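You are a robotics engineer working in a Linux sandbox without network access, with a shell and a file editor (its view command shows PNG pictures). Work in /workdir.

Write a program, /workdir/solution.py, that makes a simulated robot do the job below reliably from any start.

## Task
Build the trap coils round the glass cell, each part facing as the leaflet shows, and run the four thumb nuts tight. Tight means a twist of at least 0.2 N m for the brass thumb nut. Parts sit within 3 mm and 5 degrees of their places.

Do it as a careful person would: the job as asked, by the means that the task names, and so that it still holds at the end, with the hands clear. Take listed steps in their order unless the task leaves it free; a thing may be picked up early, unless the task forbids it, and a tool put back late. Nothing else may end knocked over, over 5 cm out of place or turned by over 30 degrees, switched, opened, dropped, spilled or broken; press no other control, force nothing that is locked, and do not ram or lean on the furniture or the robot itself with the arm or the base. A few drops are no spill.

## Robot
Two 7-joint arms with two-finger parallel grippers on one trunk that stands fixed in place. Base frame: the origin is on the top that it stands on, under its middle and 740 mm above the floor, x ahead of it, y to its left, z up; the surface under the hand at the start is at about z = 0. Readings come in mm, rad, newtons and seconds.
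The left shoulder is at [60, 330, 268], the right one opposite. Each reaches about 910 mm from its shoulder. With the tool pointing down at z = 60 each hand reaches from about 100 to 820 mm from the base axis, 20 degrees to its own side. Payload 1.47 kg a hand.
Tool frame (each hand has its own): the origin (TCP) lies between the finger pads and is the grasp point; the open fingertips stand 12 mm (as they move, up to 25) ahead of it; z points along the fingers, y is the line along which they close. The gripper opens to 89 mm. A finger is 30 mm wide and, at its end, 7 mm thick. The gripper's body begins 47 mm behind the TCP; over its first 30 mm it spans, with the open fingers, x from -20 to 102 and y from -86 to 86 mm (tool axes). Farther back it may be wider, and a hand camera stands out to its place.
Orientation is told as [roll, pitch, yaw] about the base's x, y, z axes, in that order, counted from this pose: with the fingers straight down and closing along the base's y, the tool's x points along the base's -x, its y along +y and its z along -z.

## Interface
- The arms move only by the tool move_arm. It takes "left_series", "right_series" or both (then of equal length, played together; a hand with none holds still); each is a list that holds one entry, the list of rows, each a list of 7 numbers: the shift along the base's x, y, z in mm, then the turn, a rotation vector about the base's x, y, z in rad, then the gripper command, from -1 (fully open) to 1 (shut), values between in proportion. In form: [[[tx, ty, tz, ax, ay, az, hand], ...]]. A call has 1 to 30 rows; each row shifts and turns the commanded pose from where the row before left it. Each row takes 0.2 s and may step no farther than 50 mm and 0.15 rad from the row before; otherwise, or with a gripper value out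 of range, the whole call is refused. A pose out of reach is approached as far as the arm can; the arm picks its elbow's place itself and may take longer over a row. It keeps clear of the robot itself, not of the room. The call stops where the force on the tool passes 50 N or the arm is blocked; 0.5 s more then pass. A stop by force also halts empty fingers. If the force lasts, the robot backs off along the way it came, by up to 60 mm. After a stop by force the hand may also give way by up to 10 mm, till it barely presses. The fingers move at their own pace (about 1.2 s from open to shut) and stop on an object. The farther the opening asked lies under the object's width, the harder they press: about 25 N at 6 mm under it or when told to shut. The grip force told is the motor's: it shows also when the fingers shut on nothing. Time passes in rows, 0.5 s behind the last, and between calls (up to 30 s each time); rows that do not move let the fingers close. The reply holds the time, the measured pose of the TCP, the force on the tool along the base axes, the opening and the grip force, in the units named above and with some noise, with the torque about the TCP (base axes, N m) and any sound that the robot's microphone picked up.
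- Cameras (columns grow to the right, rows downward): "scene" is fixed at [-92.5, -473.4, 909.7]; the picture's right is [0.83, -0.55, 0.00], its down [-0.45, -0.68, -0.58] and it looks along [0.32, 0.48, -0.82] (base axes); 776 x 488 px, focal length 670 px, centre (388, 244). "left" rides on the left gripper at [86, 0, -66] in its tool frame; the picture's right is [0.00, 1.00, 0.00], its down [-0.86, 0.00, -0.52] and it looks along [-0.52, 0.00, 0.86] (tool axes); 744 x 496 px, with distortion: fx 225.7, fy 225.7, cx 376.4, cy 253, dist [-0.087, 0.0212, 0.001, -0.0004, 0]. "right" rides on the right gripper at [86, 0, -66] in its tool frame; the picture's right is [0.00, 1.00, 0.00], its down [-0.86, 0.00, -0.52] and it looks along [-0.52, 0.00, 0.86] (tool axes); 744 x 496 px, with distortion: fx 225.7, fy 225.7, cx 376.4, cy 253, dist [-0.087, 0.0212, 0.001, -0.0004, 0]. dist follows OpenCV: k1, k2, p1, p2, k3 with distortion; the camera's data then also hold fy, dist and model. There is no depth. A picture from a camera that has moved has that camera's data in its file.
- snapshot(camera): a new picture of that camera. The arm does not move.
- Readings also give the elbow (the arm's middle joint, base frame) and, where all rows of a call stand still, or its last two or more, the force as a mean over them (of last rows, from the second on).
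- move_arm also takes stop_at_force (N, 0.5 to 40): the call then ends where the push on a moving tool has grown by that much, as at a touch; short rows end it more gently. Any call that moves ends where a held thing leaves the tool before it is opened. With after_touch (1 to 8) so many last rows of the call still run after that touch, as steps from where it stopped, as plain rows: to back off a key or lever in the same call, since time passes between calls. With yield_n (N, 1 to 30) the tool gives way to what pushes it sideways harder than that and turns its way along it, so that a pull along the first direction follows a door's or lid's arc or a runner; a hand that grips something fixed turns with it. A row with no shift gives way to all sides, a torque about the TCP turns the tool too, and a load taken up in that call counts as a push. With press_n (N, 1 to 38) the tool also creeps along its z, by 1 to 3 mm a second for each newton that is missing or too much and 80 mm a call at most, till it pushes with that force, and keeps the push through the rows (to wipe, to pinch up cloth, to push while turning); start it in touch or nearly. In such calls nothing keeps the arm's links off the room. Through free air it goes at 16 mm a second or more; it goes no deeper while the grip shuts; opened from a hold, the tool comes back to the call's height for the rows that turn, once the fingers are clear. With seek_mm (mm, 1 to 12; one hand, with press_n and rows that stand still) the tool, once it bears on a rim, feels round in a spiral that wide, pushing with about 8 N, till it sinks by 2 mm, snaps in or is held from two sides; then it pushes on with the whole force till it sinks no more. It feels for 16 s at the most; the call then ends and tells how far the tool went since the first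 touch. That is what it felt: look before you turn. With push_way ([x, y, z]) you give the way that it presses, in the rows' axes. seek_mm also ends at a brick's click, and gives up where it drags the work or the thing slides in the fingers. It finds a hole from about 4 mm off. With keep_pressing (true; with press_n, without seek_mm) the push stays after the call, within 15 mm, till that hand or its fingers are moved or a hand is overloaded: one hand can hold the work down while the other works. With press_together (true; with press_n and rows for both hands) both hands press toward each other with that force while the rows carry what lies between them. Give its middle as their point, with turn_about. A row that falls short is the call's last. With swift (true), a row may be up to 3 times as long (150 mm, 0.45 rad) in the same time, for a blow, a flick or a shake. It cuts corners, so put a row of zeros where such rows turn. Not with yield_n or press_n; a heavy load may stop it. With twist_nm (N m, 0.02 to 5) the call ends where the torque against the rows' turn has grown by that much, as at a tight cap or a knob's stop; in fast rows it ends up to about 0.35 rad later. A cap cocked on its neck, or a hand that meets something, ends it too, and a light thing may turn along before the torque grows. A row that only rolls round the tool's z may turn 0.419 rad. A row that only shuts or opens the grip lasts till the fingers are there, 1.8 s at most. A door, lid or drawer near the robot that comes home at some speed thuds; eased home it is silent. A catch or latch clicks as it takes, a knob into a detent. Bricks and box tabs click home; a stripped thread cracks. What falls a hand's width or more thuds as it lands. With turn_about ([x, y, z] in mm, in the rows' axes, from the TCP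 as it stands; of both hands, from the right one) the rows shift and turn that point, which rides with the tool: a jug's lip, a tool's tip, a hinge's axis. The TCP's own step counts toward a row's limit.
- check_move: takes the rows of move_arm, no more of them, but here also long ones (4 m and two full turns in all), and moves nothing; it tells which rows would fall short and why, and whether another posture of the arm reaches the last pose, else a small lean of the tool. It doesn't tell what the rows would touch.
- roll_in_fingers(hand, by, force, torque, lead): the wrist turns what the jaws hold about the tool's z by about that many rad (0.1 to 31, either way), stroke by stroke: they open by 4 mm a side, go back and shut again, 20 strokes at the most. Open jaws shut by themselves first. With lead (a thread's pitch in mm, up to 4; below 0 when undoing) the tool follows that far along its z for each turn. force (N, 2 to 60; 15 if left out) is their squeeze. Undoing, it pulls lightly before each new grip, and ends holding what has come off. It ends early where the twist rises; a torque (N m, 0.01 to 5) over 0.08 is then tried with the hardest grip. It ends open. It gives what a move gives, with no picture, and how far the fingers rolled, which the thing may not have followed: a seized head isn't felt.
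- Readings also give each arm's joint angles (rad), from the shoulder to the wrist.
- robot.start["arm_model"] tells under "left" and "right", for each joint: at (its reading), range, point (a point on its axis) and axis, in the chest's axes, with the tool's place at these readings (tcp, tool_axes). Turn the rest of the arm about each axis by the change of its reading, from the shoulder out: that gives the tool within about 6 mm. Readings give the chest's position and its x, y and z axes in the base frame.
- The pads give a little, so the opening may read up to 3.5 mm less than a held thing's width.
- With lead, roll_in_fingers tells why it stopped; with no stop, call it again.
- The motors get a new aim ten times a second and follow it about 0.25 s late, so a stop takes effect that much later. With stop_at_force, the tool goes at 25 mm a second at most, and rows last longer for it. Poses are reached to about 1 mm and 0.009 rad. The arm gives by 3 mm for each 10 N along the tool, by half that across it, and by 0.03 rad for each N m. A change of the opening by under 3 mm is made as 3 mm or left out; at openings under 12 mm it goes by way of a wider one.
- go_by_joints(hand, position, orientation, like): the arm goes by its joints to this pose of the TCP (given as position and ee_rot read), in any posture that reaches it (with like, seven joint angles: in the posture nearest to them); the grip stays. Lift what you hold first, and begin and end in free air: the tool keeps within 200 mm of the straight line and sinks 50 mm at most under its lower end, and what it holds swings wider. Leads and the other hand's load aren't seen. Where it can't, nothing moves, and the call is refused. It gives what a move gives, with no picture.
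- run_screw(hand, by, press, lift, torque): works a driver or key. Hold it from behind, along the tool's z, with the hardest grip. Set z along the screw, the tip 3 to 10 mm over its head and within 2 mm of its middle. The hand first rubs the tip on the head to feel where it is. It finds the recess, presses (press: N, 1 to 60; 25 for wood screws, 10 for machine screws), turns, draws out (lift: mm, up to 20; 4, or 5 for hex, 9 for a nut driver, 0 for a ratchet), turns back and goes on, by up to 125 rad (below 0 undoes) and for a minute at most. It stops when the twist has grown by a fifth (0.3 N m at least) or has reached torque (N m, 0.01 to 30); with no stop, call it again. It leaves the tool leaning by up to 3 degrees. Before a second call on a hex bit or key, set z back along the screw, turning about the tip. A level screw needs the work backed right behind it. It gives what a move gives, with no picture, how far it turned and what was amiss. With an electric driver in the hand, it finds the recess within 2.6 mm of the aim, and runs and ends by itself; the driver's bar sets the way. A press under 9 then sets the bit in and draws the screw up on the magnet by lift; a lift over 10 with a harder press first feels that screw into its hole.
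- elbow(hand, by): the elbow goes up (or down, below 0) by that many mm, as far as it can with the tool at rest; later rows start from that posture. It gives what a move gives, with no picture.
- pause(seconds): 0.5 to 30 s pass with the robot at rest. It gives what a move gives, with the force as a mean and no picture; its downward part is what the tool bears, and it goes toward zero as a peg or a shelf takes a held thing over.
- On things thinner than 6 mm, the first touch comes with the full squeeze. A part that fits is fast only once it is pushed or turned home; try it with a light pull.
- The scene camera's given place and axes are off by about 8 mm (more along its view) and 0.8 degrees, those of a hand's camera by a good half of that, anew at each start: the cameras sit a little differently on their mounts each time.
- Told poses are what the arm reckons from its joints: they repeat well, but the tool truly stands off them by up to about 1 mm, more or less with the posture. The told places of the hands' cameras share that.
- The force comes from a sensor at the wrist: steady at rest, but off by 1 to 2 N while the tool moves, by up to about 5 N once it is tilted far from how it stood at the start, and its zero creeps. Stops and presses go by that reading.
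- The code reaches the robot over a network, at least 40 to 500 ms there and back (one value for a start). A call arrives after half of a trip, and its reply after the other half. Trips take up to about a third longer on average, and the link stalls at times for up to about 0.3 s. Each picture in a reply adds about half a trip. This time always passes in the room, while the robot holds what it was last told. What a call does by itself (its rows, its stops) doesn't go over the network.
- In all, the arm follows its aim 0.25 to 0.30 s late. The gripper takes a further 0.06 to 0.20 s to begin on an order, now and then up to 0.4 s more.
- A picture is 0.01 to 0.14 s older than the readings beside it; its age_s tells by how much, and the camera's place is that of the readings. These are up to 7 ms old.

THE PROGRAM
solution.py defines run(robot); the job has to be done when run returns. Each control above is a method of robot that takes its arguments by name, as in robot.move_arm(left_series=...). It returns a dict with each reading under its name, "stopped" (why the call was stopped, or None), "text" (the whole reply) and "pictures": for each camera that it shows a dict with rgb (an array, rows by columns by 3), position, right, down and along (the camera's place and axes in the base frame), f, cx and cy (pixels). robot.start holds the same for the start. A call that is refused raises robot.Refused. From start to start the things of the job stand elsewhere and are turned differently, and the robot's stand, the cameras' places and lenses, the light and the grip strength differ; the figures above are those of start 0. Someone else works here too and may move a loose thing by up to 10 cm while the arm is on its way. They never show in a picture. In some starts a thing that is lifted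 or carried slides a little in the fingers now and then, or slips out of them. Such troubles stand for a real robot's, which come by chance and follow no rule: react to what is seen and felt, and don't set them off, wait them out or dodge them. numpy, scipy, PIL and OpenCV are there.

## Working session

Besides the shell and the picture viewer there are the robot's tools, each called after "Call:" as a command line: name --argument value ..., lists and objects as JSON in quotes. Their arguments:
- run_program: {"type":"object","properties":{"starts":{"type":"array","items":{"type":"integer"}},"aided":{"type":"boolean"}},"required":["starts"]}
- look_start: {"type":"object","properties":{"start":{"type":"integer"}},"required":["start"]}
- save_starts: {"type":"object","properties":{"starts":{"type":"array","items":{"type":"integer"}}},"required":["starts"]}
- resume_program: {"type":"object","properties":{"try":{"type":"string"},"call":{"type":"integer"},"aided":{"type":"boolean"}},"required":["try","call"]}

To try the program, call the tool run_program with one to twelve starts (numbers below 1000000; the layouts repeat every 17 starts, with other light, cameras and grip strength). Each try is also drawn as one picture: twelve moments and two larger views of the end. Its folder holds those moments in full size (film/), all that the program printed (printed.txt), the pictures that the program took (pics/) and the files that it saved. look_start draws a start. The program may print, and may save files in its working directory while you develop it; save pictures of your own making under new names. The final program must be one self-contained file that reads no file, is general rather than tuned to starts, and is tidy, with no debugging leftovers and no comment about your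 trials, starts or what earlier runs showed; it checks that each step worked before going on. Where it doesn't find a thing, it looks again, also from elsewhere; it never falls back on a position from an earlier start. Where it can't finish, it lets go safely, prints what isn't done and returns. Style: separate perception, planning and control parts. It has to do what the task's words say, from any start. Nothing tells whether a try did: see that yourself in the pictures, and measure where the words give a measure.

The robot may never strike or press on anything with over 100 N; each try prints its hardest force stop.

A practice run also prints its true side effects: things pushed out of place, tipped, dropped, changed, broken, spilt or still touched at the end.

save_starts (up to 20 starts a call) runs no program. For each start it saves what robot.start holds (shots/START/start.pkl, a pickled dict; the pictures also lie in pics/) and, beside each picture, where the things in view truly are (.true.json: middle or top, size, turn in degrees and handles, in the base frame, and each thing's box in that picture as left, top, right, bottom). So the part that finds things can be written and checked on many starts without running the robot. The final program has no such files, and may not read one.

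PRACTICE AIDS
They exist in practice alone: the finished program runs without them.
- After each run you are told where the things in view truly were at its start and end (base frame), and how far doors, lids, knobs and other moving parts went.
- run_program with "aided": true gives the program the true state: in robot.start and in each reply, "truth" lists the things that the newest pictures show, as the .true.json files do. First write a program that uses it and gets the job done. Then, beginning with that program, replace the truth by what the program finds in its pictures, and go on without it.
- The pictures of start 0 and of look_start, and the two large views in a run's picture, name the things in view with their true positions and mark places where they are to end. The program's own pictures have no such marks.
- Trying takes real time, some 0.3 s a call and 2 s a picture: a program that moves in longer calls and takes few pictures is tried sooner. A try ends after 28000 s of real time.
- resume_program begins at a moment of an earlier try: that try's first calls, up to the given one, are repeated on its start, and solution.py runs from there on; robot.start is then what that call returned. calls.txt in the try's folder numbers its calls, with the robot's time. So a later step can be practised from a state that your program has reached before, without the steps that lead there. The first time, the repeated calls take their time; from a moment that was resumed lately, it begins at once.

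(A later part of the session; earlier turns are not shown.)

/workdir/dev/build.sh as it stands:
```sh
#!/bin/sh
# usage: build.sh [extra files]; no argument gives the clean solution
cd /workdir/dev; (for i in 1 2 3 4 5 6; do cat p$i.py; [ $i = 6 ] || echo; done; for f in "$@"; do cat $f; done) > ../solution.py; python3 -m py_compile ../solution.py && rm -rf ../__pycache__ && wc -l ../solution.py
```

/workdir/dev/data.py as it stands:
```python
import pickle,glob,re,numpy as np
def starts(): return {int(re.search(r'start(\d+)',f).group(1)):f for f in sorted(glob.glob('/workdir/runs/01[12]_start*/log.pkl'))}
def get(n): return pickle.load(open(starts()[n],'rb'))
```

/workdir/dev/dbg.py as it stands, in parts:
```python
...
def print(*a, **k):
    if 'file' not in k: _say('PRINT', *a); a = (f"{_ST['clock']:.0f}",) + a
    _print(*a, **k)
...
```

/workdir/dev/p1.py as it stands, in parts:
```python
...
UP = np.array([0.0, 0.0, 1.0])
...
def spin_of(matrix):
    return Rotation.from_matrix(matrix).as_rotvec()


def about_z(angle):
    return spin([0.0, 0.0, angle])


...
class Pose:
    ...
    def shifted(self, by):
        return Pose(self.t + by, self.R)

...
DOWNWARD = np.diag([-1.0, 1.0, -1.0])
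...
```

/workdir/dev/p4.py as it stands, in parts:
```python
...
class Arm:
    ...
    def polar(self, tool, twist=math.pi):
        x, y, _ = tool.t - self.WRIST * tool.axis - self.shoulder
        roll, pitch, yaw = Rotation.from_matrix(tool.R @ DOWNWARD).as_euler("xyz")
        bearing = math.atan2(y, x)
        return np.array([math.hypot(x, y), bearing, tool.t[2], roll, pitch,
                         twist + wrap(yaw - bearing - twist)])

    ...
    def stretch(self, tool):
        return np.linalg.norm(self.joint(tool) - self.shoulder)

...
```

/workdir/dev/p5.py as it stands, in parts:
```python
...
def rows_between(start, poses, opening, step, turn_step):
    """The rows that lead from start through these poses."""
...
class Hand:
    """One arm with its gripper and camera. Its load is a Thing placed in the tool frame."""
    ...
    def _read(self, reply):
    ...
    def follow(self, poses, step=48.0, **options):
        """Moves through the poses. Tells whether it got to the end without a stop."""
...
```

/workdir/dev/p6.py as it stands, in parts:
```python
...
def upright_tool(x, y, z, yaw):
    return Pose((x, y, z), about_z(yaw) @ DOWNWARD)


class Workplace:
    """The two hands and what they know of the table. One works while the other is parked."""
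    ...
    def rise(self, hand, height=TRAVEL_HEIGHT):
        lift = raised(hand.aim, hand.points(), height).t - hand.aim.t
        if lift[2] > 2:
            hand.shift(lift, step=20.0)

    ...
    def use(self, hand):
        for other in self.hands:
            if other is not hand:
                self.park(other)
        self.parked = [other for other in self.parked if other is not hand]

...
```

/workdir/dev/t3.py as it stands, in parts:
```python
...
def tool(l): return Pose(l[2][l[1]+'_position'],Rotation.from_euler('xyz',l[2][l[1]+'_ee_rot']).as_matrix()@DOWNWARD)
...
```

Call:
run_program --starts '[0]'

```text
start 0: the program ran to its end; ended at 181 s after 71 calls; force stops 0; side effects: none; picture: runs/015_start0/film.png
truly, at the start (base frame, mm): coil stand middle [380.0, 109.0, 57.0], turned -9.0 degrees; copper cooling plate middle [80.0, 182.0, 4.0], turned 101.0 degrees; red coil middle [269.0, -69.0, 10.0], turned -95.0 degrees; glass vacuum cell middle [218.0, 98.0, 22.0], turned 24.0 degrees; blue coil middle [401.0, -70.0, 10.0], turned 3.0 degrees; copper cooling plate middle [363.0, 339.0, 4.0], turned 67.0 degrees; black spacer middle [103.0, -45.0, 29.0], turned 155.0 degrees; black spacer middle [397.0, -159.0, 29.0], turned -152.0 degrees; black spacer middle [400.0, -335.0, 7.0], turned 179.0 degrees; black spacer middle [305.0, -331.0, 29.0], turned -25.0 degrees; brass thumb nut middle [134.0, -88.0, 8.0], turned 5.0 degrees; brass thumb nut middle [290.0, -164.0, 8.0], turned 22.0 degrees; brass thumb nut middle [235.0, -305.0, 11.0], turned -122.0 degrees; brass thumb nut middle [374.0, -233.0, 16.0], turned -155.0 degrees; coil leaflet middle [605.0, 113.0, 133.0], turned -88.0 degrees; peg board middle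 [340.0, -245.0, 12.0], turned -90.0 degrees
truly, at the end (base frame, mm): coil stand middle [380.0, 109.0, 57.0], turned -9.0 degrees; copper cooling plate middle [80.0, 182.0, 4.0], turned 101.0 degrees; red coil middle [269.0, -69.0, 10.0], turned -95.0 degrees; glass vacuum cell middle [218.0, 98.0, 22.0], turned 24.0 degrees; blue coil middle [401.0, -70.0, 10.0], turned 3.0 degrees; copper cooling plate middle [363.0, 339.0, 4.0], turned 67.0 degrees; black spacer middle [103.0, -45.0, 29.0], turned 155.0 degrees; black spacer middle [397.0, -159.0, 29.0], turned -152.0 degrees; black spacer middle [400.0, -335.0, 7.0], turned 179.0 degrees; black spacer middle [305.0, -331.0, 29.0], turned -25.0 degrees; brass thumb nut middle [134.0, -88.0, 8.0], turned 5.0 degrees; brass thumb nut middle [290.0, -164.0, 8.0], turned 22.0 degrees; brass thumb nut middle [235.0, -305.0, 11.0], turned -122.0 degrees; brass thumb nut middle [374.0, -233.0, 16.0], turned -155.0 degrees; coil leaflet middle [605.0, 113.0, 133.0], turned -88.0 degrees; peg board middle [340.0, -245.0, 12.0], turned -90.0 degrees
6.1 298.2] [  0.21  -1.99 210.  ] 0.871 None
plain cycle 258.4 [376.7 106.1 298.2] [  0.21  -1.99 210.  ] 0.882 None
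plain cycle 257.7 [376.9 105.9 298.2] [  0.21  -1.99 210.  ] 0.88 None
plain cycle 258.1 [376.4 105.9 298. ] [  0.   0. 210.] 0.878 None
grip cycle 297.9 [376.6 105.8 297.8] [  0.   0. 210.] 0.878 None
grip cycle 297.7 [376.6 105.8 297.7] [  0.   0. 210.] 0.878 None
grip cycle 297.6 [376.5 106.  298.7] [  0.   0. 210.] 0.878 None
grip cycle 298.6 [376.4 106.  298.5] [  0.   0. 210.] 0.878 None
grip cycle 298.5 [376.4 106.  298.4] [  0.   0. 210.] 0.878 None
look cycle [376.5 106.  298.4] [  0.   0. 210.] 0.878 None
look cycle [376.4 106.  298.4] [  0.   0. 210.] 0.878 None
look cycle [376.4 106.  298.4] [  0.   0. 210.] 0.878 None
look cycle [376.4 106.  298.4] [  0.   0. 210.] 0.878 None
swing cycle [ 377.5 -128.4  219.8] [376.7 112.4 300.8] [  0.18  -1.99 180.  ] 0.842 None
swing cycle [ 376.6 -128.3  220.5] [376.6 113.2 299.8] [ -3.17   1.73 178.  ] 0.831 None
swing cycle [ 377.4 -128.4  220.9] [376.6 112.5 300.2] [ -1.72  -3.17 182.  ] 0.833 None
swing cycle [ 377.4 -128.   221.1] [377.  111.6 300.8] [ -0.81  -2.09 183.  ] 0.833 None
swing cycle [ 377.  -128.1  220.9] [377.2 112.6 301. ] [  2.     0.17 173.  ] 0.817 None
swing+grip cycle [ 377.4 -125.9  221.3] [377.5 114.5 301.2] [ -0.17   1.99 175.  ] 0.808 None
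swing+grip cycle [ 376.9 -125.9  221. ] [376.9 112.8 301.1] [ -2.99  -0.26 175.  ] 0.808 None
swing+grip cycle [ 377.2 -127.1  221.1] [377.2 112.5 300.7] [ -2.    -0.17 171.  ] 0.803 None
swing+grip cycle [ 377.3 -126.3  221.4] [377.2 114.2 301.3] [  0.82   2.08 176.  ] 0.803 None
swing+grip cycle [ 376.4 -126.4  220.5] [377.3 112.9 301.2] [ -2.17   1.82 178.  ] 0.789 None
clock: 181.2
left_position: [377.6, 112.8, 260.7]
left_ee_rot: [-0.002, 0.002, 0.178]
left_ft_force: [-0.2, 0.4, -0.4]
left_ft_torque: [-0.07, -0.04, -0.01]
left_gripper_width: 88.8
left_finger_force: 0.1
left_joint angles: [0.648, -0.304, -0.044, 2.257, -0.01, 1.19, -2.353]
left_elbow: [31.0, 355.2, 563.2]
right_position: [385.9, -254.6, 353.1]
right_ee_rot: [0.0, 0.0, 0.002]
right_ft_force: [0.3, 0.1, 0.3]
right_ft_torque: [-0.02, 0.05, 0.0]
right_gripper_width: 88.8
right_finger_force: 0.1
right_joint angles: [1.309, -0.733, -0.712, 2.11, -0.454, 1.623, -2.431]
right_elbow: [50.1, -500.0, 512.0]
left joints allow a turn about the tool's z of: [0.698, -6.109]
chest position: [-0.0, -0.0, 268.0]
chest axes: [[1.0, 0.0, 0.0], [0.0, 1.0, 0.0], [0.0, 0.0, 1.0]]
```

```bash
cd /workdir; head -22 runs/015_start0/printed.txt
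```

```text
start [377.  106.1 310.1] [0. 0. 0.] 0.681 None
120 x -0.04, 0.0004 [377.  105.9 309.9] [ 0.  0. 43.] 0.723 None
120 x -0.14, 0.0014 [377.1 105.9 298. ] [  0.   0. 210.] 0.882 None
force cycle 257.7 [377.  105.8 298.5] [  0.   0. 210.] 0.88 None
force cycle 258.2 [376.5 105.7 297.9] [  0.   0. 210.] 0.88 None
force cycle 257.9 [377.2 106.  298.7] [  0.21  -1.99 210.  ] 0.877 None
force cycle 258.1 [376.7 106.2 298.3] [  0.   0. 210.] 0.875 None
force cycle 257.9 [377.1 106.2 298.7] [  0.21  -1.99 210.  ] 0.873 None
plain cycle 258.2 [377.  105.7 298.4] [  0.   0. 210.] 0.873 None
plain cycle 257.8 [376.5 106.1 298.2] [  0.21  -1.99 210.  ] 0.871 None
plain cycle 258.4 [376.7 106.1 298.2] [  0.21  -1.99 210.  ] 0.882 None
plain cycle 257.7 [376.9 105.9 298.2] [  0.21  -1.99 210.  ] 0.88 None
plain cycle 258.1 [376.4 105.9 298. ] [  0.   0. 210.] 0.878 None
grip cycle 297.9 [376.6 105.8 297.8] [  0.   0. 210.] 0.878 None
grip cycle 297.7 [376.6 105.8 297.7] [  0.   0. 210.] 0.878 None
grip cycle 297.6 [376.5 106.  298.7] [  0.   0. 210.] 0.878 None
grip cycle 298.6 [376.4 106.  298.5] [  0.   0. 210.] 0.878 None
grip cycle 298.5 [376.4 106.  298.4] [  0.   0. 210.] 0.878 None
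look cycle [376.5 106.  298.4] [  0.   0. 210.] 0.878 None
look cycle [376.4 106.  298.4] [  0.   0. 210.] 0.878 None
look cycle [376.4 106.  298.4] [  0.   0. 210.] 0.878 None
look cycle [376.4 106.  298.4] [  0.   0. 210.] 0.878 None
```

```bash
cd /workdir; grep -h "reply" runs/014_start*/log.txt | sed -E 's/^ *[0-9.]+ c[0-9]+ +//' | sed -E 's/[0-9.-]+/N/g' | sort | uniq -c | sort -rn | cut -c1-420 | head -20; cat > dev/e3.py <<'EOF'

def run(robot):
    np.set_printoptions(precision=2, suppress=True)
    h = Hand(robot, "left")
    def mv(rows, **k):
        r = robot.move_arm(left_series=[rows], **k); h._read(r)
        odd = {x: v for x, v in r.items() if not x.startswith(('left', 'right', 'chest')) and x not in ('arm_model', 'truth', 'text', 'pictures', 'taken')}
        print('   ', h.tool.t, spin_of(h.tool.R @ DOWNWARD)*1000, round(h.twist,3), r['left_elbow'], odd); return r
    mv([[0,0,-12,0,0,0.105,-1]]*1); mv([[0,0,0,0,0,0.105,-1]]*1)
    for i in range(2):
        mv([[0,-30,-10,0,0,0.14,-1]]*8); mv([[0,0,0,0,0,0,-1]]); mv([[0,30,10,0,0,-0.14,-1]]*8); mv([[0,0,0,0,0,0,-1]])
    print('check'); robot.check_move(left_series=[[[0,0,5,0,0,0,-1]]])
    for i in range(2):
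        mv([[0,-30,-10,0,0,0.14,-1]]*8); mv([[0,0,0,0,0,0,-1]]); mv([[0,30,10,0,0,-0.14,-1]]*8); mv([[0,0,0,0,0,0,-1]])
    print('snap'); robot.snapshot(camera='left')
    for i in range(2):
        mv([[0,-30,-10,0,0,0.14,-1]]*8); mv([[0,0,0,0,0,0,-1]]); mv([[0,30,10,0,0,-0.14,-1]]*8); mv([[0,0,0,0,0,0,-1]])
    print('fast')
    for i in range(2):
        mv([[0,-48,-10,0,0,0.148,-1]]*8); mv([[0,0,0,0,0,0,-1]]); mv([[0,48,10,0,0,-0.148,-1]]*8); mv([[0,0,0,0,0,0,-1]])
EOF
sh dev/build.sh e3.py
```

```text
     21 reply roll_in_fingers None {'fingers rolled': N, 'strokes': N}
      7 reply roll_in_fingers the twist at the wrist rose to the torque asked for {'fingers rolled': N, 'strokes': N}
      2 reply move_arm stopped in row N (right hand): the held thing left the tool; the commanded pose is now the measured one {'stopped in row N (right hand)': 'the held thing left the tool; the commanded pose is now the measured one'}
      1 reply move_arm stopped in row N (left hand): the held thing left the tool; the commanded pose is now the measured one {'stopped in row N (left hand)': 'the held thing left the tool; the commanded pose is now the measured one'}
1750 ../solution.py
```

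Call:
run_program --starts '[0]'

```text
start 0: the program ran to its end; ended at 64 s after 36 calls; force stops 0; side effects: none; picture: runs/016_start0/film.png
truly, at the start (base frame, mm): coil stand middle [380.0, 109.0, 57.0], turned -9.0 degrees; copper cooling plate middle [80.0, 182.0, 4.0], turned 101.0 degrees; red coil middle [269.0, -69.0, 10.0], turned -95.0 degrees; glass vacuum cell middle [218.0, 98.0, 22.0], turned 24.0 degrees; blue coil middle [401.0, -70.0, 10.0], turned 3.0 degrees; copper cooling plate middle [363.0, 339.0, 4.0], turned 67.0 degrees; black spacer middle [103.0, -45.0, 29.0], turned 155.0 degrees; black spacer middle [397.0, -159.0, 29.0], turned -152.0 degrees; black spacer middle [400.0, -335.0, 7.0], turned 179.0 degrees; black spacer middle [305.0, -331.0, 29.0], turned -25.0 degrees; brass thumb nut middle [134.0, -88.0, 8.0], turned 5.0 degrees; brass thumb nut middle [290.0, -164.0, 8.0], turned 22.0 degrees; brass thumb nut middle [235.0, -305.0, 11.0], turned -122.0 degrees; brass thumb nut middle [374.0, -233.0, 16.0], turned -155.0 degrees; coil leaflet middle [605.0, 113.0, 133.0], turned -88.0 degrees; peg board middle [340.0, -245.0, 12.0], turned -90.0 degrees
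truly, at the end (base frame, mm): coil stand middle [380.0, 109.0, 57.0], turned -9.0 degrees; copper cooling plate middle [80.0, 182.0, 4.0], turned 101.0 degrees; red coil middle [269.0, -69.0, 10.0], turned -95.0 degrees; glass vacuum cell middle [218.0, 98.0, 22.0], turned 24.0 degrees; blue coil middle [401.0, -70.0, 10.0], turned 3.0 degrees; copper cooling plate middle [363.0, 339.0, 4.0], turned 67.0 degrees; black spacer middle [103.0, -45.0, 29.0], turned 155.0 degrees; black spacer middle [397.0, -159.0, 29.0], turned -152.0 degrees; black spacer middle [400.0, -335.0, 7.0], turned 179.0 degrees; black spacer middle [305.0, -331.0, 29.0], turned -25.0 degrees; brass thumb nut middle [134.0, -88.0, 8.0], turned 5.0 degrees; brass thumb nut middle [290.0, -164.0, 8.0], turned 22.0 degrees; brass thumb nut middle [235.0, -305.0, 11.0], turned -122.0 degrees; brass thumb nut middle [374.0, -233.0, 16.0], turned -155.0 degrees; peg board middle [340.0, -245.0, 12.0], turned -90.0 degrees; coil leaflet middle [605.0, 113.0, 133.0], turned -88.0 degrees
] 2.278 [139.9, 220.1, 532.9] {'stopped': None, 'clock': 21.0}
    [376.6 112.4 299.9] [ -2.99  -0.27 183.  ] 0.836 [35.2, 369.0, 562.0] {'stopped': None, 'clock': 23.7}
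    [376.8 111.9 300. ] [ -2.99  -0.28 185.  ] 0.838 [35.0, 368.0, 562.2] {'stopped': None, 'clock': 24.8}
    [ 376.7 -128.   220.1] [   3.66   -1.27 1297.  ] 2.276 [140.0, 219.1, 532.1] {'stopped': None, 'clock': 27.5}
    [ 376.7 -128.   220.3] [   3.65   -1.27 1295.  ] 2.275 [139.9, 220.0, 532.9] {'stopped': None, 'clock': 28.6}
    [376.7 111.9 300. ] [ -5.17   1.54 182.  ] 0.829 [34.0, 366.8, 562.0] {'stopped': None, 'clock': 31.2}
    [377.2 112.2 300.2] [ -1.99  -0.18 185.  ] 0.831 [34.0, 366.8, 562.0] {'stopped': None, 'clock': 32.2}
snap
    [ 376.7 -128.   219.9] [   1.3    -1.71 1300.  ] 2.282 [140.8, 219.8, 532.9] {'stopped': None, 'clock': 35.4}
    [ 376.9 -127.7  220. ] [   0.41    3.01 1301.  ] 2.28 [141.0, 220.9, 533.0] {'stopped': None, 'clock': 36.5}
    [376.6 112.4 300.6] [ -0.55  -5.08 180.  ] 0.826 [32.1, 367.0, 562.0] {'stopped': None, 'clock': 39.0}
    [376.7 111.7 300.1] [  1.45  -4.9  182.  ] 0.831 [33.0, 365.8, 562.0] {'stopped': None, 'clock': 40.2}
    [ 376.3 -127.9  219.9] [  -0.41   -3.01 1300.  ] 2.289 [141.9, 222.1, 533.0] {'stopped': None, 'clock': 42.9}
    [ 376.5 -128.   220.3] [  -0.41   -3.01 1300.  ] 2.287 [141.9, 222.1, 533.0] {'stopped': None, 'clock': 44.0}
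    [376.7 112.4 300.5] [ -0.46   4.99 183.  ] 0.822 [32.9, 365.0, 562.2] {'stopped': None, 'clock': 46.7}
    [377.1 112.  300.1] [  1.54   5.17 182.99] 0.824 [33.9, 364.0, 563.1] {'stopped': None, 'clock': 47.8}
fast
    [ 376.8 -130.   250.2] [ -0.92   1.86 925.  ] 1.912 [140.0, 223.9, 534.1] {'stopped': None, 'clock': 50.0}
    [ 376.9 -129.6  250. ] [ -0.92   1.86 925.  ] 1.912 [140.0, 223.9, 534.1] {'stopped': None, 'clock': 51.2}
    [377.5 253.6 329.9] [  -1.99    0.26 -256.  ] 0.168 [-16.0, 415.9, 543.0] {'stopped': None, 'clock': 54.5}
    [377.1 255.1 330. ] [  -1.99    0.25 -255.  ] 0.166 [-17.2, 417.0, 541.9] {'stopped': None, 'clock': 56.4}
    [ 376.8 -130.4  249.5] [  2.78  -0.93 925.  ] 1.919 [142.0, 224.1, 533.9] {'stopped': None, 'clock': 59.2}
    [ 376.9 -129.9  249.5] [  1.85  -1.39 923.  ] 1.919 [142.0, 224.1, 533.9] {'stopped': None, 'clock': 60.4}
    [376.6 254.8 329.9] [  -6.96    0.91 -259.  ] 0.156 [-18.1, 415.0, 542.9] {'stopped': None, 'clock': 63.1}
    [376.6 254.9 329.8] [  -3.98    0.51 -257.  ] 0.157 [-18.1, 414.0, 543.0] {'stopped': None, 'clock': 64.2}
```

```bash
cd /workdir; head -12 runs/016_start0/printed.txt; grep -n "fast" -A3 runs/016_start0/printed.txt
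```

```text
    [377.3 105.8 298. ] [  0.   0. 105.] 0.781 [41.1, 368.2, 563.0] {'stopped': None, 'clock': 1.0}
    [377.2 105.9 298.1] [  0.21  -1.99 210.  ] 0.882 [40.0, 368.1, 562.9] {'stopped': None, 'clock': 2.0}
    [ 377.  -128.1  220.7] [   1.3    -1.71 1300.  ] 2.271 [137.9, 217.9, 533.0] {'stopped': None, 'clock': 4.8}
    [ 377.1 -127.8  220.6] [   1.3    -1.71 1300.  ] 2.271 [138.0, 219.0, 533.0] {'stopped': None, 'clock': 5.9}
    [376.7 112.6 299.6] [ -2.17   1.81 180.  ] 0.838 [37.1, 370.1, 561.9] {'stopped': None, 'clock': 8.6}
    [376.8 112.1 299.8] [ -2.18   1.81 181.  ] 0.84 [37.1, 370.1, 561.9] {'stopped': None, 'clock': 9.7}
    [ 377.1 -128.7  220.6] [  -3.01    0.41 1302.  ] 2.275 [139.1, 219.0, 533.0] {'stopped': None, 'clock': 12.3}
    [ 377.2 -127.6  220.2] [  -3.66    1.27 1300.  ] 2.269 [138.1, 219.9, 532.9] {'stopped': None, 'clock': 13.4}
    [377.1 112.5 300.2] [ -3.17   1.73 178.  ] 0.833 [36.1, 368.9, 561.9] {'stopped': None, 'clock': 16.0}
    [377.1 111.9 300.1] [ -2.17   1.81 180.  ] 0.835 [36.1, 368.9, 561.9] {'stopped': None, 'clock': 17.1}
check
    [ 377.2 -128.3  220.7] [   5.62   -3.82 1304.  ] 2.282 [140.1, 219.1, 531.9] {'stopped': None, 'clock': 19.9}
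29:fast
30-    [ 376.8 -130.   250.2] [ -0.92   1.86 925.  ] 1.912 [140.0, 223.9, 534.1] {'stopped': None, 'clock': 50.0}
31-    [ 376.9 -129.6  250. ] [ -0.92   1.86 925.  ] 1.912 [140.0, 223.9, 534.1] {'stopped': None, 'clock': 51.2}
32-    [377.5 253.6 329.9] [  -1.99    0.26 -256.  ] 0.168 [-16.0, 415.9, 543.0] {'stopped': None, 'clock': 54.5}
```

```bash
cd /workdir; grep -h "review\|SEARCH\|PRINT" runs/014_start17/log.txt runs/014_start21/log.txt | cut -c1-210 | grep -v "no way" | head -70; grep -h "refit stand" runs/014_start{17,21}/log.txt | awk '{printf "%s ", $5}'
```

```text
   61.6 c38 SEARCH [0, 1, 2, 3, 4, 5, 6, 7, 8, 9, 10, 11] leaflet [512. 111. 133.] t0 | peg board [ 339. -246.   12.] t0 | stand [376.  89.  57.] t0 | copper plate [366. 347.   4.] t0 | copper plate [ 78. 189. 
  124.6 c68   review copper plate [-1.25 -2.64] q0.80
  151.2 c87 PRINT Copper plate: it sticks on its way down.
  174.3 c101   review copper plate [0.1  0.27] q0.77
  217.1 c134   review red coil [-0.67 -0.63] q0.90 | blue coil [0. 0.] q0.63 | thumb nut [0. 0.] q0.20 | thumb nut [0. 0.] q0.35
  256.5 c162   review copper plate [0. 0.] q0.38 | glass cell [-0.85 -1.77] q0.60
  297.9 c190   review spacer [0. 0.] q0.48 | spacer [-0.41 -0.5 ] q0.87 | thumb nut [0. 0.] q0.58 | thumb nut [0. 0.] q0.63
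  335.5 c217   review blue coil [0. 0.] q0.47 | spacer [-0.8  0.1] q0.90 | thumb nut LOST q0.69 | thumb nut [0. 0.] q0.51
  335.5 c217 PRINT Spacer: things are no longer where they were.
  351.2 c227 SEARCH [36, 37, 38] thumb nut [ 373. -234.   15.] t0 MISSING []
  359.1 c232   review blue coil [-0.75 -0.44] q0.72 | spacer [-0.09  0.08] q0.90 | thumb nut [0. 0.] q0.00 | thumb nut [0. 0.] q0.66
  398.2 c262   review spacer [ 0.51 -1.17] q0.84 | thumb nut [-0.6  -1.14] q0.80
  442.7 c291   review spacer [-0.02 -0.35] q0.84 | thumb nut [0. 0.] q0.79
  477.2 c310   review thumb nut [0. 0.] q0.81 | spacer [-0.33  0.16] q0.92
  514.2 c336   review blue coil [ 0.18 -0.14] q0.80 | thumb nut [0. 0.] q0.67
  566.1 c376   review copper plate [-0.66 -1.33] q0.66
  578.6 c385 PRINT Copper plate: it slipped out of the fingers.
  589.5 c392 SEARCH [54, 55] copper plate [ 70. 175.   4.] t0 MISSING []
  607.6 c401   review copper plate [-0.55  0.08] q0.68
  646.1 c429 PRINT Copper plate: it sticks on its way down.
  678.4 c444   review copper plate [0.36 0.37] q0.72
  720.9 c474   review thumb nut [ 0.03 -0.3 ] q0.78
  930.4 c514   review thumb nut [0. 0.] q0.00 | thumb nut [0. 0.] q0.69 | thumb nut [-0.36  0.14] q0.79
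 1183.2 c548   review thumb nut [0. 0.] q0.35 | thumb nut [-0.48 -0.17] q0.83
 1394.1 c584   review thumb nut [-0.32  0.08] q0.83
 1427.8 c603   review thumb nut [ 0.79 -0.31] q0.77
 1623.5 c629 PRINT The trap coils are built and the four thumb nuts are tight.
   65.9 c38 SEARCH [0, 1, 2, 3, 4, 5, 6, 7, 8, 9, 10, 11] leaflet [526.  90. 133.] t0 | peg board [ 392. -243.   12.] t0 | stand [364.  95.  57.] t0 | copper plate [405. 338.   4.] t0 | copper plate [234. 279. 
  132.6 c68   review copper plate [0.9  1.11] q0.79
  172.2 c94   review red coil [0.44 0.93] q0.83 | blue coil [0. 0.] q0.35 | spacer [0. 0.] q0.68 | thumb nut [0. 0.] q0.38
  219.9 c124   review glass cell [1.36 0.91] q0.50
  274.0 c159   review spacer [ 0.14 -0.36] q0.93 | spacer [-0.2   0.05] q0.77 | thumb nut [0. 0.] q0.84
  305.8 c182 PRINT Spacer: it sticks on its way down.
  328.2 c196   review spacer [0. 0.] q0.68 | thumb nut [0. 0.] q0.31 | spacer [-0.01 -0.13] q0.92
  368.9 c219   review spacer [-0.67  0.19] q0.88 | thumb nut [-1.04 -0.16] q0.78 | thumb nut [-0.54 -0.63] q0.75
  410.3 c246   review spacer [0. 0.] q0.00 | spacer [ 0.08 -0.48] q0.92 | thumb nut [ 0.06 -0.16] q0.82
  461.5 c283   review spacer [-0.39 -0.37] q0.93 | thumb nut [0. 0.] q0.80
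  468.8 c288 PRINT Spacer: the fingers came down on something.
  485.6 c298 SEARCH [42, 43, 44] spacer [ 251. -333.   29.] t0 MISSING []
  495.1 c303   review thumb nut [0. 0.] q0.73 | spacer [-0.47 -0.2 ] q0.92
  525.0 c324 PRINT Spacer: it sticks on its way down.
  534.0 c330 PRINT Spacer: it slipped out of the fingers.
  549.8 c340 SEARCH [48, 49, 50] spacer [284. -60.  29.] t0 MISSING []
  558.4 c345   review blue coil [0. 0.] q0.47 | thumb nut [0. 0.] q0.36 | spacer [ 0.17 -0.02] q0.83
  591.8 c369   review blue coil [0.84 0.19] q0.79 | thumb nut [0. 0.] q0.53
  601.8 c375 PRINT Blue coil: it slipped out of the fingers.
  617.5 c385 SEARCH [55, 56, 57] blue coil [438. -62.   9.] t0 MISSING []
  632.5 c391   review blue coil [-0.44  0.11] q0.74
  680.0 c417   review copper plate [1.13 0.61] q0.70
  731.8 c448   review thumb nut [0. 0.] q0.77 | thumb nut [0.04 0.26] q0.80
  938.5 c481   review thumb nut [0.59 0.79] q0.84
 1163.0 c527   review thumb nut [ 0.15 -0.04] q0.81
 1378.6 c887 PRINT Not finished, since all attempts with a thumb nut failed. Still to be done: thumb nut.
q0.81 q0.83 q0.58 q0.54 q0.58 q0.55 q0.54 q0.56 q0.70 q0.64 q0.65 q0.38 q0.72 q0.43 q0.39 q0.76 q0.60 q0.69 q0.55 q0.60 q0.56 q0.38 q0.68 q0.69 q0.43 q0.64 q0.47 q0.56 q0.51 
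```

```bash
cd /workdir
cat > dev/e3.py <<'EOF'

def run(robot):
    np.set_printoptions(precision=2, suppress=True)
    w = Workplace(robot); h, o = w.hands
    r = robot.move_arm(left_series=[[[0,-48,-5,0,0,0.1,-1]]*8]); h._read(r); h.aim = h.tool
    print({k: v for k, v in r.items() if isinstance(v, str) and k != 'text'})
    w.rise(o, 288); w.use(h)
    h.follow([upright_tool(300, -100, 200, 1.0)])
    sh = o.arm.shoulder * [1, 1, 0]
    def ask(tool, op=37):
        rows = rows_between(h.aim, [tool.shifted((200 - tool.t[2]) * UP), tool], op, math.inf, math.inf)
        a = robot.check_move(left_series=[rows]); v = [v for k, v in a.items() if 'fall' in k]
        return v[0][:90] if v else None
    for ang in (1.4, 0.95, 0.4):
        for tw in (0.6, 1.6, 3.1, 4.7):
            out = []
            for d in (230, 200, 175, 150, 130, 110):
                p = sh + about_z(ang)[:, 0] * d + 28 * UP
                b = h.arm.polar(upright_tool(*p, 0))[1]
                a = ask(upright_tool(*p, b + tw))
                if a: out = [d, round(h.arm.stretch(upright_tool(*p, b + tw))), a]; break
            print(ang, tw, out)
EOF
sh dev/build.sh e3.py
(for i in $(seq 1 30); do ps -eo rss,pcpu,cmd --sort=-rss | head -4 | cut -c1-150; free -m | sed -n 2p; sleep 5; done > /tmp/mon.txt 2>&1 &)
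```

```text
1752 ../solution.py
```

Call:
run_program --starts '[4]'

```text
start 4: the program crashed; ended at 9 s after 3 calls; force stops 0; side effects: none; picture: runs/017_start4/film.png
truly, at the start (base frame, mm): coil stand middle [385.0, 97.0, 57.0], turned -90.0 degrees; copper cooling plate middle [228.0, 279.0, 4.0], turned 11.0 degrees; red coil middle [276.0, -92.0, 10.0], turned -75.0 degrees; glass vacuum cell middle [248.0, 458.0, 22.0], turned 83.0 degrees; blue coil middle [430.0, -77.0, 10.0], turned -134.0 degrees; copper cooling plate middle [405.0, 345.0, 4.0], turned -92.0 degrees; black spacer middle [399.0, -294.0, 37.0], turned -158.0 degrees; black spacer middle [184.0, -172.0, 29.0], turned -98.0 degrees; black spacer middle [250.0, -334.0, 29.0], turned -23.0 degrees; black spacer middle [448.0, -351.0, 29.0], turned 1.0 degrees; brass thumb nut middle [185.0, 74.0, 8.0], turned -90.0 degrees; brass thumb nut middle [415.0, -225.0, 16.0], turned -13.0 degrees; brass thumb nut middle [128.0, -227.0, 8.0], turned -53.0 degrees; brass thumb nut middle [238.0, -203.0, 8.0], turned -78.0 degrees; peg board middle [390.0, -243.0, 12.0], turned -94.0 degrees; coil leaflet middle [619.0, 90.0, 133.0], turned -90.0 degrees
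truly, at the end (base frame, mm): coil stand middle [385.0, 97.0, 57.0], turned -90.0 degrees; copper cooling plate middle [228.0, 279.0, 4.0], turned 11.0 degrees; red coil middle [276.0, -92.0, 10.0], turned -75.0 degrees; glass vacuum cell middle [248.0, 458.0, 22.0], turned 83.0 degrees; blue coil middle [430.0, -77.0, 10.0], turned -134.0 degrees; copper cooling plate middle [405.0, 345.0, 4.0], turned -92.0 degrees; black spacer middle [399.0, -294.0, 37.0], turned -158.0 degrees; black spacer middle [184.0, -172.0, 29.0], turned -98.0 degrees; black spacer middle [250.0, -334.0, 29.0], turned -23.0 degrees; black spacer middle [448.0, -351.0, 29.0], turned 1.0 degrees; brass thumb nut middle [185.0, 74.0, 8.0], turned -90.0 degrees; brass thumb nut middle [415.0, -225.0, 16.0], turned -13.0 degrees; brass thumb nut middle [128.0, -227.0, 8.0], turned -53.0 degrees; brass thumb nut middle [238.0, -203.0, 8.0], turned -78.0 degrees; peg board middle [390.0, -243.0, 12.0], turned -94.0 degrees; coil leaflet middle [619.0, 90.0, 133.0], turned -90.0 degrees
{'left hand out of reach, approached as far as the arm can': 'row 7 (row 7: the arm would meet the other arm; short by 42.0 mm and 0.087 rad)'}
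Traceback (most recent call last):
  File "solution.py", line 1737, in run
    w.rise(o, 288); w.use(h)
                    ~~~~~^^^
  File "solution.py", line 1370, in use
    self.park(other)
    ~~~~~~~~~^^^^^^^
  File "solution.py", line 1364, in park
    raise Setback(f"the {hand.name} hand can't be parked")
<run_path>.Setback: the right hand can't be parked
```

```bash
cd /workdir; cat runs/017_start4/printed.txt; sed -n 20,40p /tmp/mon.txt
```

```text
{'left hand out of reach, approached as far as the arm can': 'row 7 (row 7: the arm would meet the other arm; short by 42.0 mm and 0.087 rad)'}
Traceback (most recent call last):
  File "solution.py", line 1737, in run
    w.rise(o, 288); w.use(h)
                    ~~~~~^^^
  File "solution.py", line 1370, in use
    self.park(other)
    ~~~~~~~~~^^^^^^^
  File "solution.py", line 1364, in park
    raise Setback(f"the {hand.name} hand can't be parked")
<run_path>.Setback: the right hand can't be parked
Mem:            3984         292        3772          13          87        3692
  RSS %CPU CMD
13376  0.3 /process_api --firecracker-init --addr 0.0.0.0:2024 --max-ws-buffer-size 32768 --block-local-connections --log-vsock-port 5002 --control-vs
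 5128  0.0 bash /dev/fd/3
Mem:            3984         292        3772          13          87        3692
  RSS %CPU CMD
Mem:            3984         395        3526          13         285        3588
  RSS %CPU CMD
Mem:            3984         410        3503          13         293        3573
  RSS %CPU CMD
14260  0.3 /process_api --firecracker-init --addr 0.0.0.0:2024 --max-ws-buffer-size 32768 --block-local-connections --log-vsock-port 5002 --control-vs
Mem:            3984         360        3553          13         293        3624
```

```bash
cd /workdir; sed -i '/r = robot.move_arm(left_series=\[\[\[0,-48/d; /isinstance(v, str)/d' dev/e3.py; sh dev/build.sh e3.py
```

```text
1750 ../solution.py
```

Call:
run_program --starts '[4]'

```text
start 4: the program ran to its end; ended at 16 s after 41 calls; force stops 0; side effects: none; picture: runs/018_start4/film.png
truly, at the start (base frame, mm): coil stand middle [385.0, 97.0, 57.0], turned -90.0 degrees; copper cooling plate middle [228.0, 279.0, 4.0], turned 11.0 degrees; red coil middle [276.0, -92.0, 10.0], turned -75.0 degrees; glass vacuum cell middle [248.0, 458.0, 22.0], turned 83.0 degrees; blue coil middle [430.0, -77.0, 10.0], turned -134.0 degrees; copper cooling plate middle [405.0, 345.0, 4.0], turned -92.0 degrees; black spacer middle [399.0, -294.0, 37.0], turned -158.0 degrees; black spacer middle [184.0, -172.0, 29.0], turned -98.0 degrees; black spacer middle [250.0, -334.0, 29.0], turned -23.0 degrees; black spacer middle [448.0, -351.0, 29.0], turned 1.0 degrees; brass thumb nut middle [185.0, 74.0, 8.0], turned -90.0 degrees; brass thumb nut middle [415.0, -225.0, 16.0], turned -13.0 degrees; brass thumb nut middle [128.0, -227.0, 8.0], turned -53.0 degrees; brass thumb nut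 middle [238.0, -203.0, 8.0], turned -78.0 degrees; peg board middle [390.0, -243.0, 12.0], turned -94.0 degrees; coil leaflet middle [619.0, 90.0, 133.0], turned -90.0 degrees
truly, at the end (base frame, mm): coil stand middle [385.0, 97.0, 57.0], turned -90.0 degrees; copper cooling plate middle [228.0, 279.0, 4.0], turned 11.0 degrees; red coil middle [276.0, -92.0, 10.0], turned -75.0 degrees; glass vacuum cell middle [248.0, 458.0, 22.0], turned 83.0 degrees; blue coil middle [430.0, -77.0, 10.0], turned -134.0 degrees; copper cooling plate middle [405.0, 345.0, 4.0], turned -92.0 degrees; black spacer middle [399.0, -294.0, 37.0], turned -158.0 degrees; black spacer middle [184.0, -172.0, 29.0], turned -98.0 degrees; black spacer middle [250.0, -334.0, 29.0], turned -23.0 degrees; black spacer middle [448.0, -351.0, 29.0], turned 1.0 degrees; brass thumb nut middle [185.0, 74.0, 8.0], turned -90.0 degrees; brass thumb nut middle [415.0, -225.0, 16.0], turned -13.0 degrees; brass thumb nut middle [128.0, -227.0, 8.0], turned -53.0 degrees; brass thumb nut middle [238.0, -203.0, 8.0], turned -78.0 degrees; peg board middle [390.0, -243.0, 12.0], turned -94.0 degrees; coil leaflet middle [619.0, 90.0, 133.0], turned -90.0 degrees
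1.4 0.6 [200, 388, 'row 1, 2 (row 1: the arm would meet the other arm; short by 32.0 mm and 0.279 rad; another']
1.4 1.6 [175, 413, 'row 1, 2 (row 1: the arm would meet the other arm; short by 13.0 mm and 0.052 rad; another']
1.4 3.1 [200, 388, 'row 1, 2 (row 1: the arm would meet the other arm; short by 20.0 mm and 0.052 rad; another']
1.4 4.7 [200, 388, 'row 1 (row 1: the arm would meet the other arm; short by 9.0 mm and 0.105 rad; another pos']
0.95 0.6 [175, 452, 'row 1 (row 1: the arm would meet the other arm; short by 5.0 mm and 0.052 rad; another pos']
0.95 1.6 [200, 435, 'row 1, 2 (row 1: the arm would meet the other arm; short by 4.0 mm and 0.017 rad; another ']
0.95 3.1 [175, 452, 'row 1, 2 (row 1: the arm would meet the other arm; short by 5.0 mm and 0.017 rad; another ']
0.95 4.7 [150, 469, 'row 2 (row 2: the arm would meet the other arm; short by 172.0 mm and 0.017 rad; another p']
0.4 0.6 [150, 541, "row 2 (row 2: the arm would meet the robot's body; short by 19.0 mm and 0.0 rad; no clear "]
0.4 1.6 [175, 537, 'row 2 (row 2: the arm would meet the other arm; short by 172.0 mm and 0.0 rad; no clear po']
0.4 3.1 [150, 541, 'row 1, 2 (row 1: the arm would meet the other arm; short by 11.0 mm and 0.035 rad; no clea']
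0.4 4.7 [110, 549, 'row 1, 2 (row 1: the arm would meet the other arm; short by 18.0 mm and 0.175 rad; no clea']
```

```bash
cd /workdir; cat dev/t1.py; cat dev/all1.sh; grep -h "refit" runs/014_start{17,21}/log.txt | grep -v stand | cut -c14-120 | awk '{$1="";print}' | sort | head -80; du -sh runs; df -h /workdir | tail -1
```

```text
import sys,time,pickle
exec(''.join(open(f'/workdir/dev/p{i}.py').read() for i in (1,2,3)))
from data import starts,get
np.set_printoptions(precision=2,suppress=True,linewidth=170)
NAME={'coil stand':(STAND,(0,-21,-57)),'copper cooling plate':(PLATE,(6.2,0,-4)),'red coil':(RED_COIL,(-4.2,0,-9.5)),'blue coil':(BLUE_COIL,(-4.2,0,-9.5)),'glass vacuum cell':(CELL,(0,35.5,-22)),'black spacer':(SPACER,(0,0,-29)),'brass thumb nut':(NUT,(0,0,-7.5)),'peg board':(BOARD,(0,0,-12)),'coil leaflet':(LEAFLET,(0,-96.5,-133))}
def truths(T):
    out=[]
    for t in T:
        if t['name'] in NAME:
            k,o=NAME[t['name']]; R=about_z(math.radians(t['yaw'])); th=Thing(k,Pose(np.array(t['centre'])+R@o,R)); th.tilt=t['tilt']
            if k is LEAFLET: th.pose=th.pose@Pose(R=about_z(math.pi/2))
            out.append(th)
    return out
def report(kind,found,TT):
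    s=[];used=set()
    for th,q in [f for f in sorted(found,key=lambda f:-f[1]) if f[1]>0.3]:
        c=[t for t in TT if t.kind is kind]
        t=min(c,key=lambda t:np.linalg.norm(t.middle-th.middle)) if c else None
        if t is None or np.linalg.norm(t.middle-th.middle)>12: s.append(f'FALSE q{q:.2f} at {th.middle.round()}'); continue
        d=th.middle-t.middle; a=math.degrees(th.pose.tilt)-t.tilt if kind in(NUT,SPACER) else math.degrees(wrap(th.pose.yaw-t.pose.yaw))
        s+=[] if id(t) in used else [f'q{q:.2f} {np.linalg.norm(d):.1f}mm {a:.0f}d']; used.add(id(t))
    miss=[t.middle.round() for t in TT if t.kind is kind and id(t) not in used]
    print('  ',kind.name,'|'.join(s),('MISSED',miss) if miss else '')
def setup(n):
    L,T,_=get(n); cams={a:Camera() for a in('left','right')}
    V=[View(p,cams[a],Pose(rep[a+'_position'],Rotation.from_euler('xyz',rep[a+'_ee_rot']).as_matrix()@DOWNWARD),88.8) for tag,a,rep,p in L]
    for v,l in zip(V,L): v.tag,v.arm=l[:2]
    return L,truths(T),cams,V
if __name__=='__main__':
  for n in [int(a) for a in sys.argv[1:]] or sorted(starts()):
    t0=time.time(); L,TT,cams,V=setup(n); S=[v for v in V if v.tag=='survey']
    plan=FloorPlan(S); G=[g for k in RINGS for g in ring_guesses(plan,k)]
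    print(n,'rings',len(G))
    for a,c in cams.items():
        th=[Thing(g.kind,g.pose) for g in G]
        calibrate(c,[v for v in S if v.arm==a],th,[],(6,4,3,2,1.5,1,1)); c1=c.correction
        calibrate(c,[v for v in V if v.arm==a],th,[],(2,1.5,1,1)); c2=c.correction
        0 and print('  ',a,CAMERA_MOUNT.R@c2.t,np.degrees(spin_of(c2.R)),'survey only diff',CAMERA_MOUNT.R@(c1.t-c2.t),np.degrees(spin_of(c1.R@c2.R.T)))
    pickle.dump({a:(c.correction.t,c.correction.R) for a,c in cams.items()},open(f'/tmp/cal{n}.pkl','wb'))
    plan=FloorPlan(S); known=[Thing(ROBOT_BODY,Pose())]
    for k,f in FINDERS.items():
        t1=time.time(); found=f(plan,known); report(k,found,TT)
        cnt={PLATE:2,SPACER:4,NUT:4}.get(k,1)
        new=[]
        for t,q in sorted(found,key=lambda f:-f[1]):
            if len(new)<cnt and q>GOOD_MATCH and all(flat_distance(t.middle,o.middle)>12 for o in new): new.append(t)
        known+=new
    pickle.dump([(t.kind.name,t.pose.t,t.pose.R) for t in known],open(f'/tmp/scene{n}.pkl','wb'))
    print('   time',round(time.time()-t0,1))
(OMP_NUM_THREADS=1 python3 t1.py 0 1 2 3 4 5 6 7 > /tmp/a.txt & OMP_NUM_THREADS=1 python3 t1.py 8 9 10 11 12 13 14 16 > /tmp/b.txt; wait) && cat /tmp/a.txt /tmp/b.txt | tr -d '\n' | sed 's/time [0-9]*\.[0-9]/\n/g; s/   */ /g; s/ -\?0d//g; s/ [012]\.[0-9]mm//g; s/q0//g'
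 blue coil q0.67 d[ 0.4 0.45 -0.29] r[ 0. 0. -0.31]
 blue coil q0.67 d[0.23 0.44 0.21] r[ 0. 0. -4.02]
 blue coil q0.73 d[-0.25 0.19 -0.21] r[-0.33 0.42 3.79]
 blue coil q0.76 d[ 0.48 0.08 -0.67] r[-0.11 0.35 1. ]
 copper plate q0.63 d[ 0.97 -0.24 -0.17] r[ 0.29 -0.22 -2.02]
 copper plate q0.65 d[0.37 0.19 0.32] r[-0.29 0.61 1. ]
 copper plate q0.71 d[0.68 0.07 0.17] r[ 0. 0. -0.72]
 copper plate q0.73 d[-0.24 -0.29 -0.1 ] r[ 0. 0. -2.52]
 copper plate q0.74 d[ 0.11 0.37 -0.63] r[0.11 0.56 4.6 ]
 copper plate q0.74 d[-0.38 -0.33 0.58] r[ 0.35 0.48 -4.4 ]
 copper plate q0.74 d[0.02 0.11 3.31] r[-41.84 0.5 -11.25]
 copper plate q0.76 d[0.53 0.67 0.17] r[0. 0. 2.95]
 copper plate q0.77 d[ 0.11 0.12 -0.52] r[ -0.23 -0.66 -12.59]
 copper plate q0.77 d[-0.43 0.04 -0.62] r[ 0.08 -0.29 3.71]
 copper plate q0.78 d[ 0.08 0.17 -0.18] r[-0.52 1.77 -0.37]
 copper plate q0.78 d[0.38 0.15 0.17] r[0. 0. 1.78]
 glass cell q0.40 d[-0.1 0.08 -0.26] r[-0.3 -0.51 3.31]
 glass cell q0.46 d[-0.02 0.83 -0.14] r[0. 0. 5.76]
 glass cell q0.48 d[ 0.42 -0.65 -0.14] r[0. 0. 3.55]
 glass cell q0.60 d[ 0.32 -0.15 -1.19] r[ 0.06 0.82 -0.44]
 red coil q0.70 d[0.77 0.11 0.05] r[0. 0. 5.18]
 red coil q0.71 d[-0.41 0.46 0.13] r[0. 0. 0.79]
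 red coil q0.83 d[-0.11 0.51 -0.44] r[-1.14 -0.12 -0.61]
 red coil q0.87 d[ 1.21 0.39 -0.15] r[ 0.07 1.07 15.32]
 spacer q0.57 d[-0.07 0.37 -0.01] r[0. 0. 0.]
 spacer q0.57 d[-0.25 -0.19 0.02] r[ 0.38 -0.82 -0.24]
 spacer q0.62 d[0.31 0.56 0.01] r[0. 0. 0.]
 spacer q0.63 d[-0.69 0.42 -0.02] r[ 0. 0. -0.]
 spacer q0.67 d[-0.13 -0.41 0.01] r[ 0.78 -0.54 -0.32]
 spacer q0.68 d[ 0.11 0.55 -0.02] r[0. 0. 0.]
 spacer q0.72 d[-0.02 0.05 0. ] r[ 0.06 -0.06 0.04]
 spacer q0.74 d[-0.33 0.23 -0. ] r[ 0. 0. -0.]
 spacer q0.75 d[ 0.23 0.35 -0.03] r[0. 0. 0.]
 spacer q0.75 d[ 0.33 0.55 -0.04] r[ 0. 0. -0.]
 spacer q0.78 d[-0.1 -0.3 -0.01] r[0. 0. 0.]
 spacer q0.82 d[-0.31 0.05 0.02] r[-0.21 -0.81 0.26]
 spacer q0.83 d[-0.2 -0.18 -0.01] r[ 0.94 0.21 -0.24]
 spacer q0.85 d[-0.34 -0.06 0.01] r[ 0.04 -0.1 -2.31]
 spacer q0.86 d[ 0.61 -0.04 0.01] r[ 0.39 -0.42 0.14]
 spacer q0.86 d[-0.25 0.17 -0.01] r[ 0.06 0.23 -0.14]
 spacer q0.87 d[-0.56 0.02 0. ] r[-0.15 -0.17 -0.01]
 spacer q0.88 d[-0.12 0.2 -0. ] r[-0.2 0.06 0.13]
 spacer q0.88 d[-0.96 -0.2 -0.01] r[ 0.65 0.17 -0.02]
 spacer q0.89 d[-0.18 0.02 -0.01] r[ 0.2 0.3 -0.21]
 spacer q0.90 d[-0.26 0.21 -0.01] r[-0.11 0.32 -0.04]
 thumb nut q0.61 d[0.28 0.24 0.03] r[ 0. 0. -0.]
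 thumb nut q0.63 d[-0.15 -0.27 -0.01] r[0. 0. 0.]
 thumb nut q0.67 d[-0.26 0.02 -0.02] r[ 0. 0. -0.]
 thumb nut q0.67 d[-0.52 0.01 -0.03] r[0. 0. 0.]
 thumb nut q0.70 d[-0.08 -0.25 0.01] r[-0.13 0.39 -0.16]
 thumb nut q0.71 d[-0.57 0.18 -0.01] r[ 0.12 -0.05 0.02]
 thumb nut q0.73 d[ 0.08 -0.35 0.01] r[0. 0. 0.]
 thumb nut q0.73 d[-0.72 -0.06 0.01] r[-0.02 0.31 -0.07]
 thumb nut q0.75 d[-0.21 0.33 -0. ] r[ 0.02 -0.05 0.01]
 thumb nut q0.75 d[-0.5 -0.61 0.05] r[ 0. 0. -0.]
 thumb nut q0.75 d[-0.64 -0.05 0.01] r[ 0.01 0.33 -0.29]
 thumb nut q0.77 d[-0.28 0.04 0.01] r[-0.02 0.38 0.07]
 thumb nut q0.77 d[-0.4 -0.44 0.07] r[ 0. 0. -0.]
 thumb nut q0.78 d[-0.46 0.23 3.12] r[-1.79 12.39 0.06]
 thumb nut q0.79 d[-0.28 0. 0. ] r[-0.03 0.23 -0. ]
1.1G	runs
/dev/vda        252G  2.5G   79G   4% /
```

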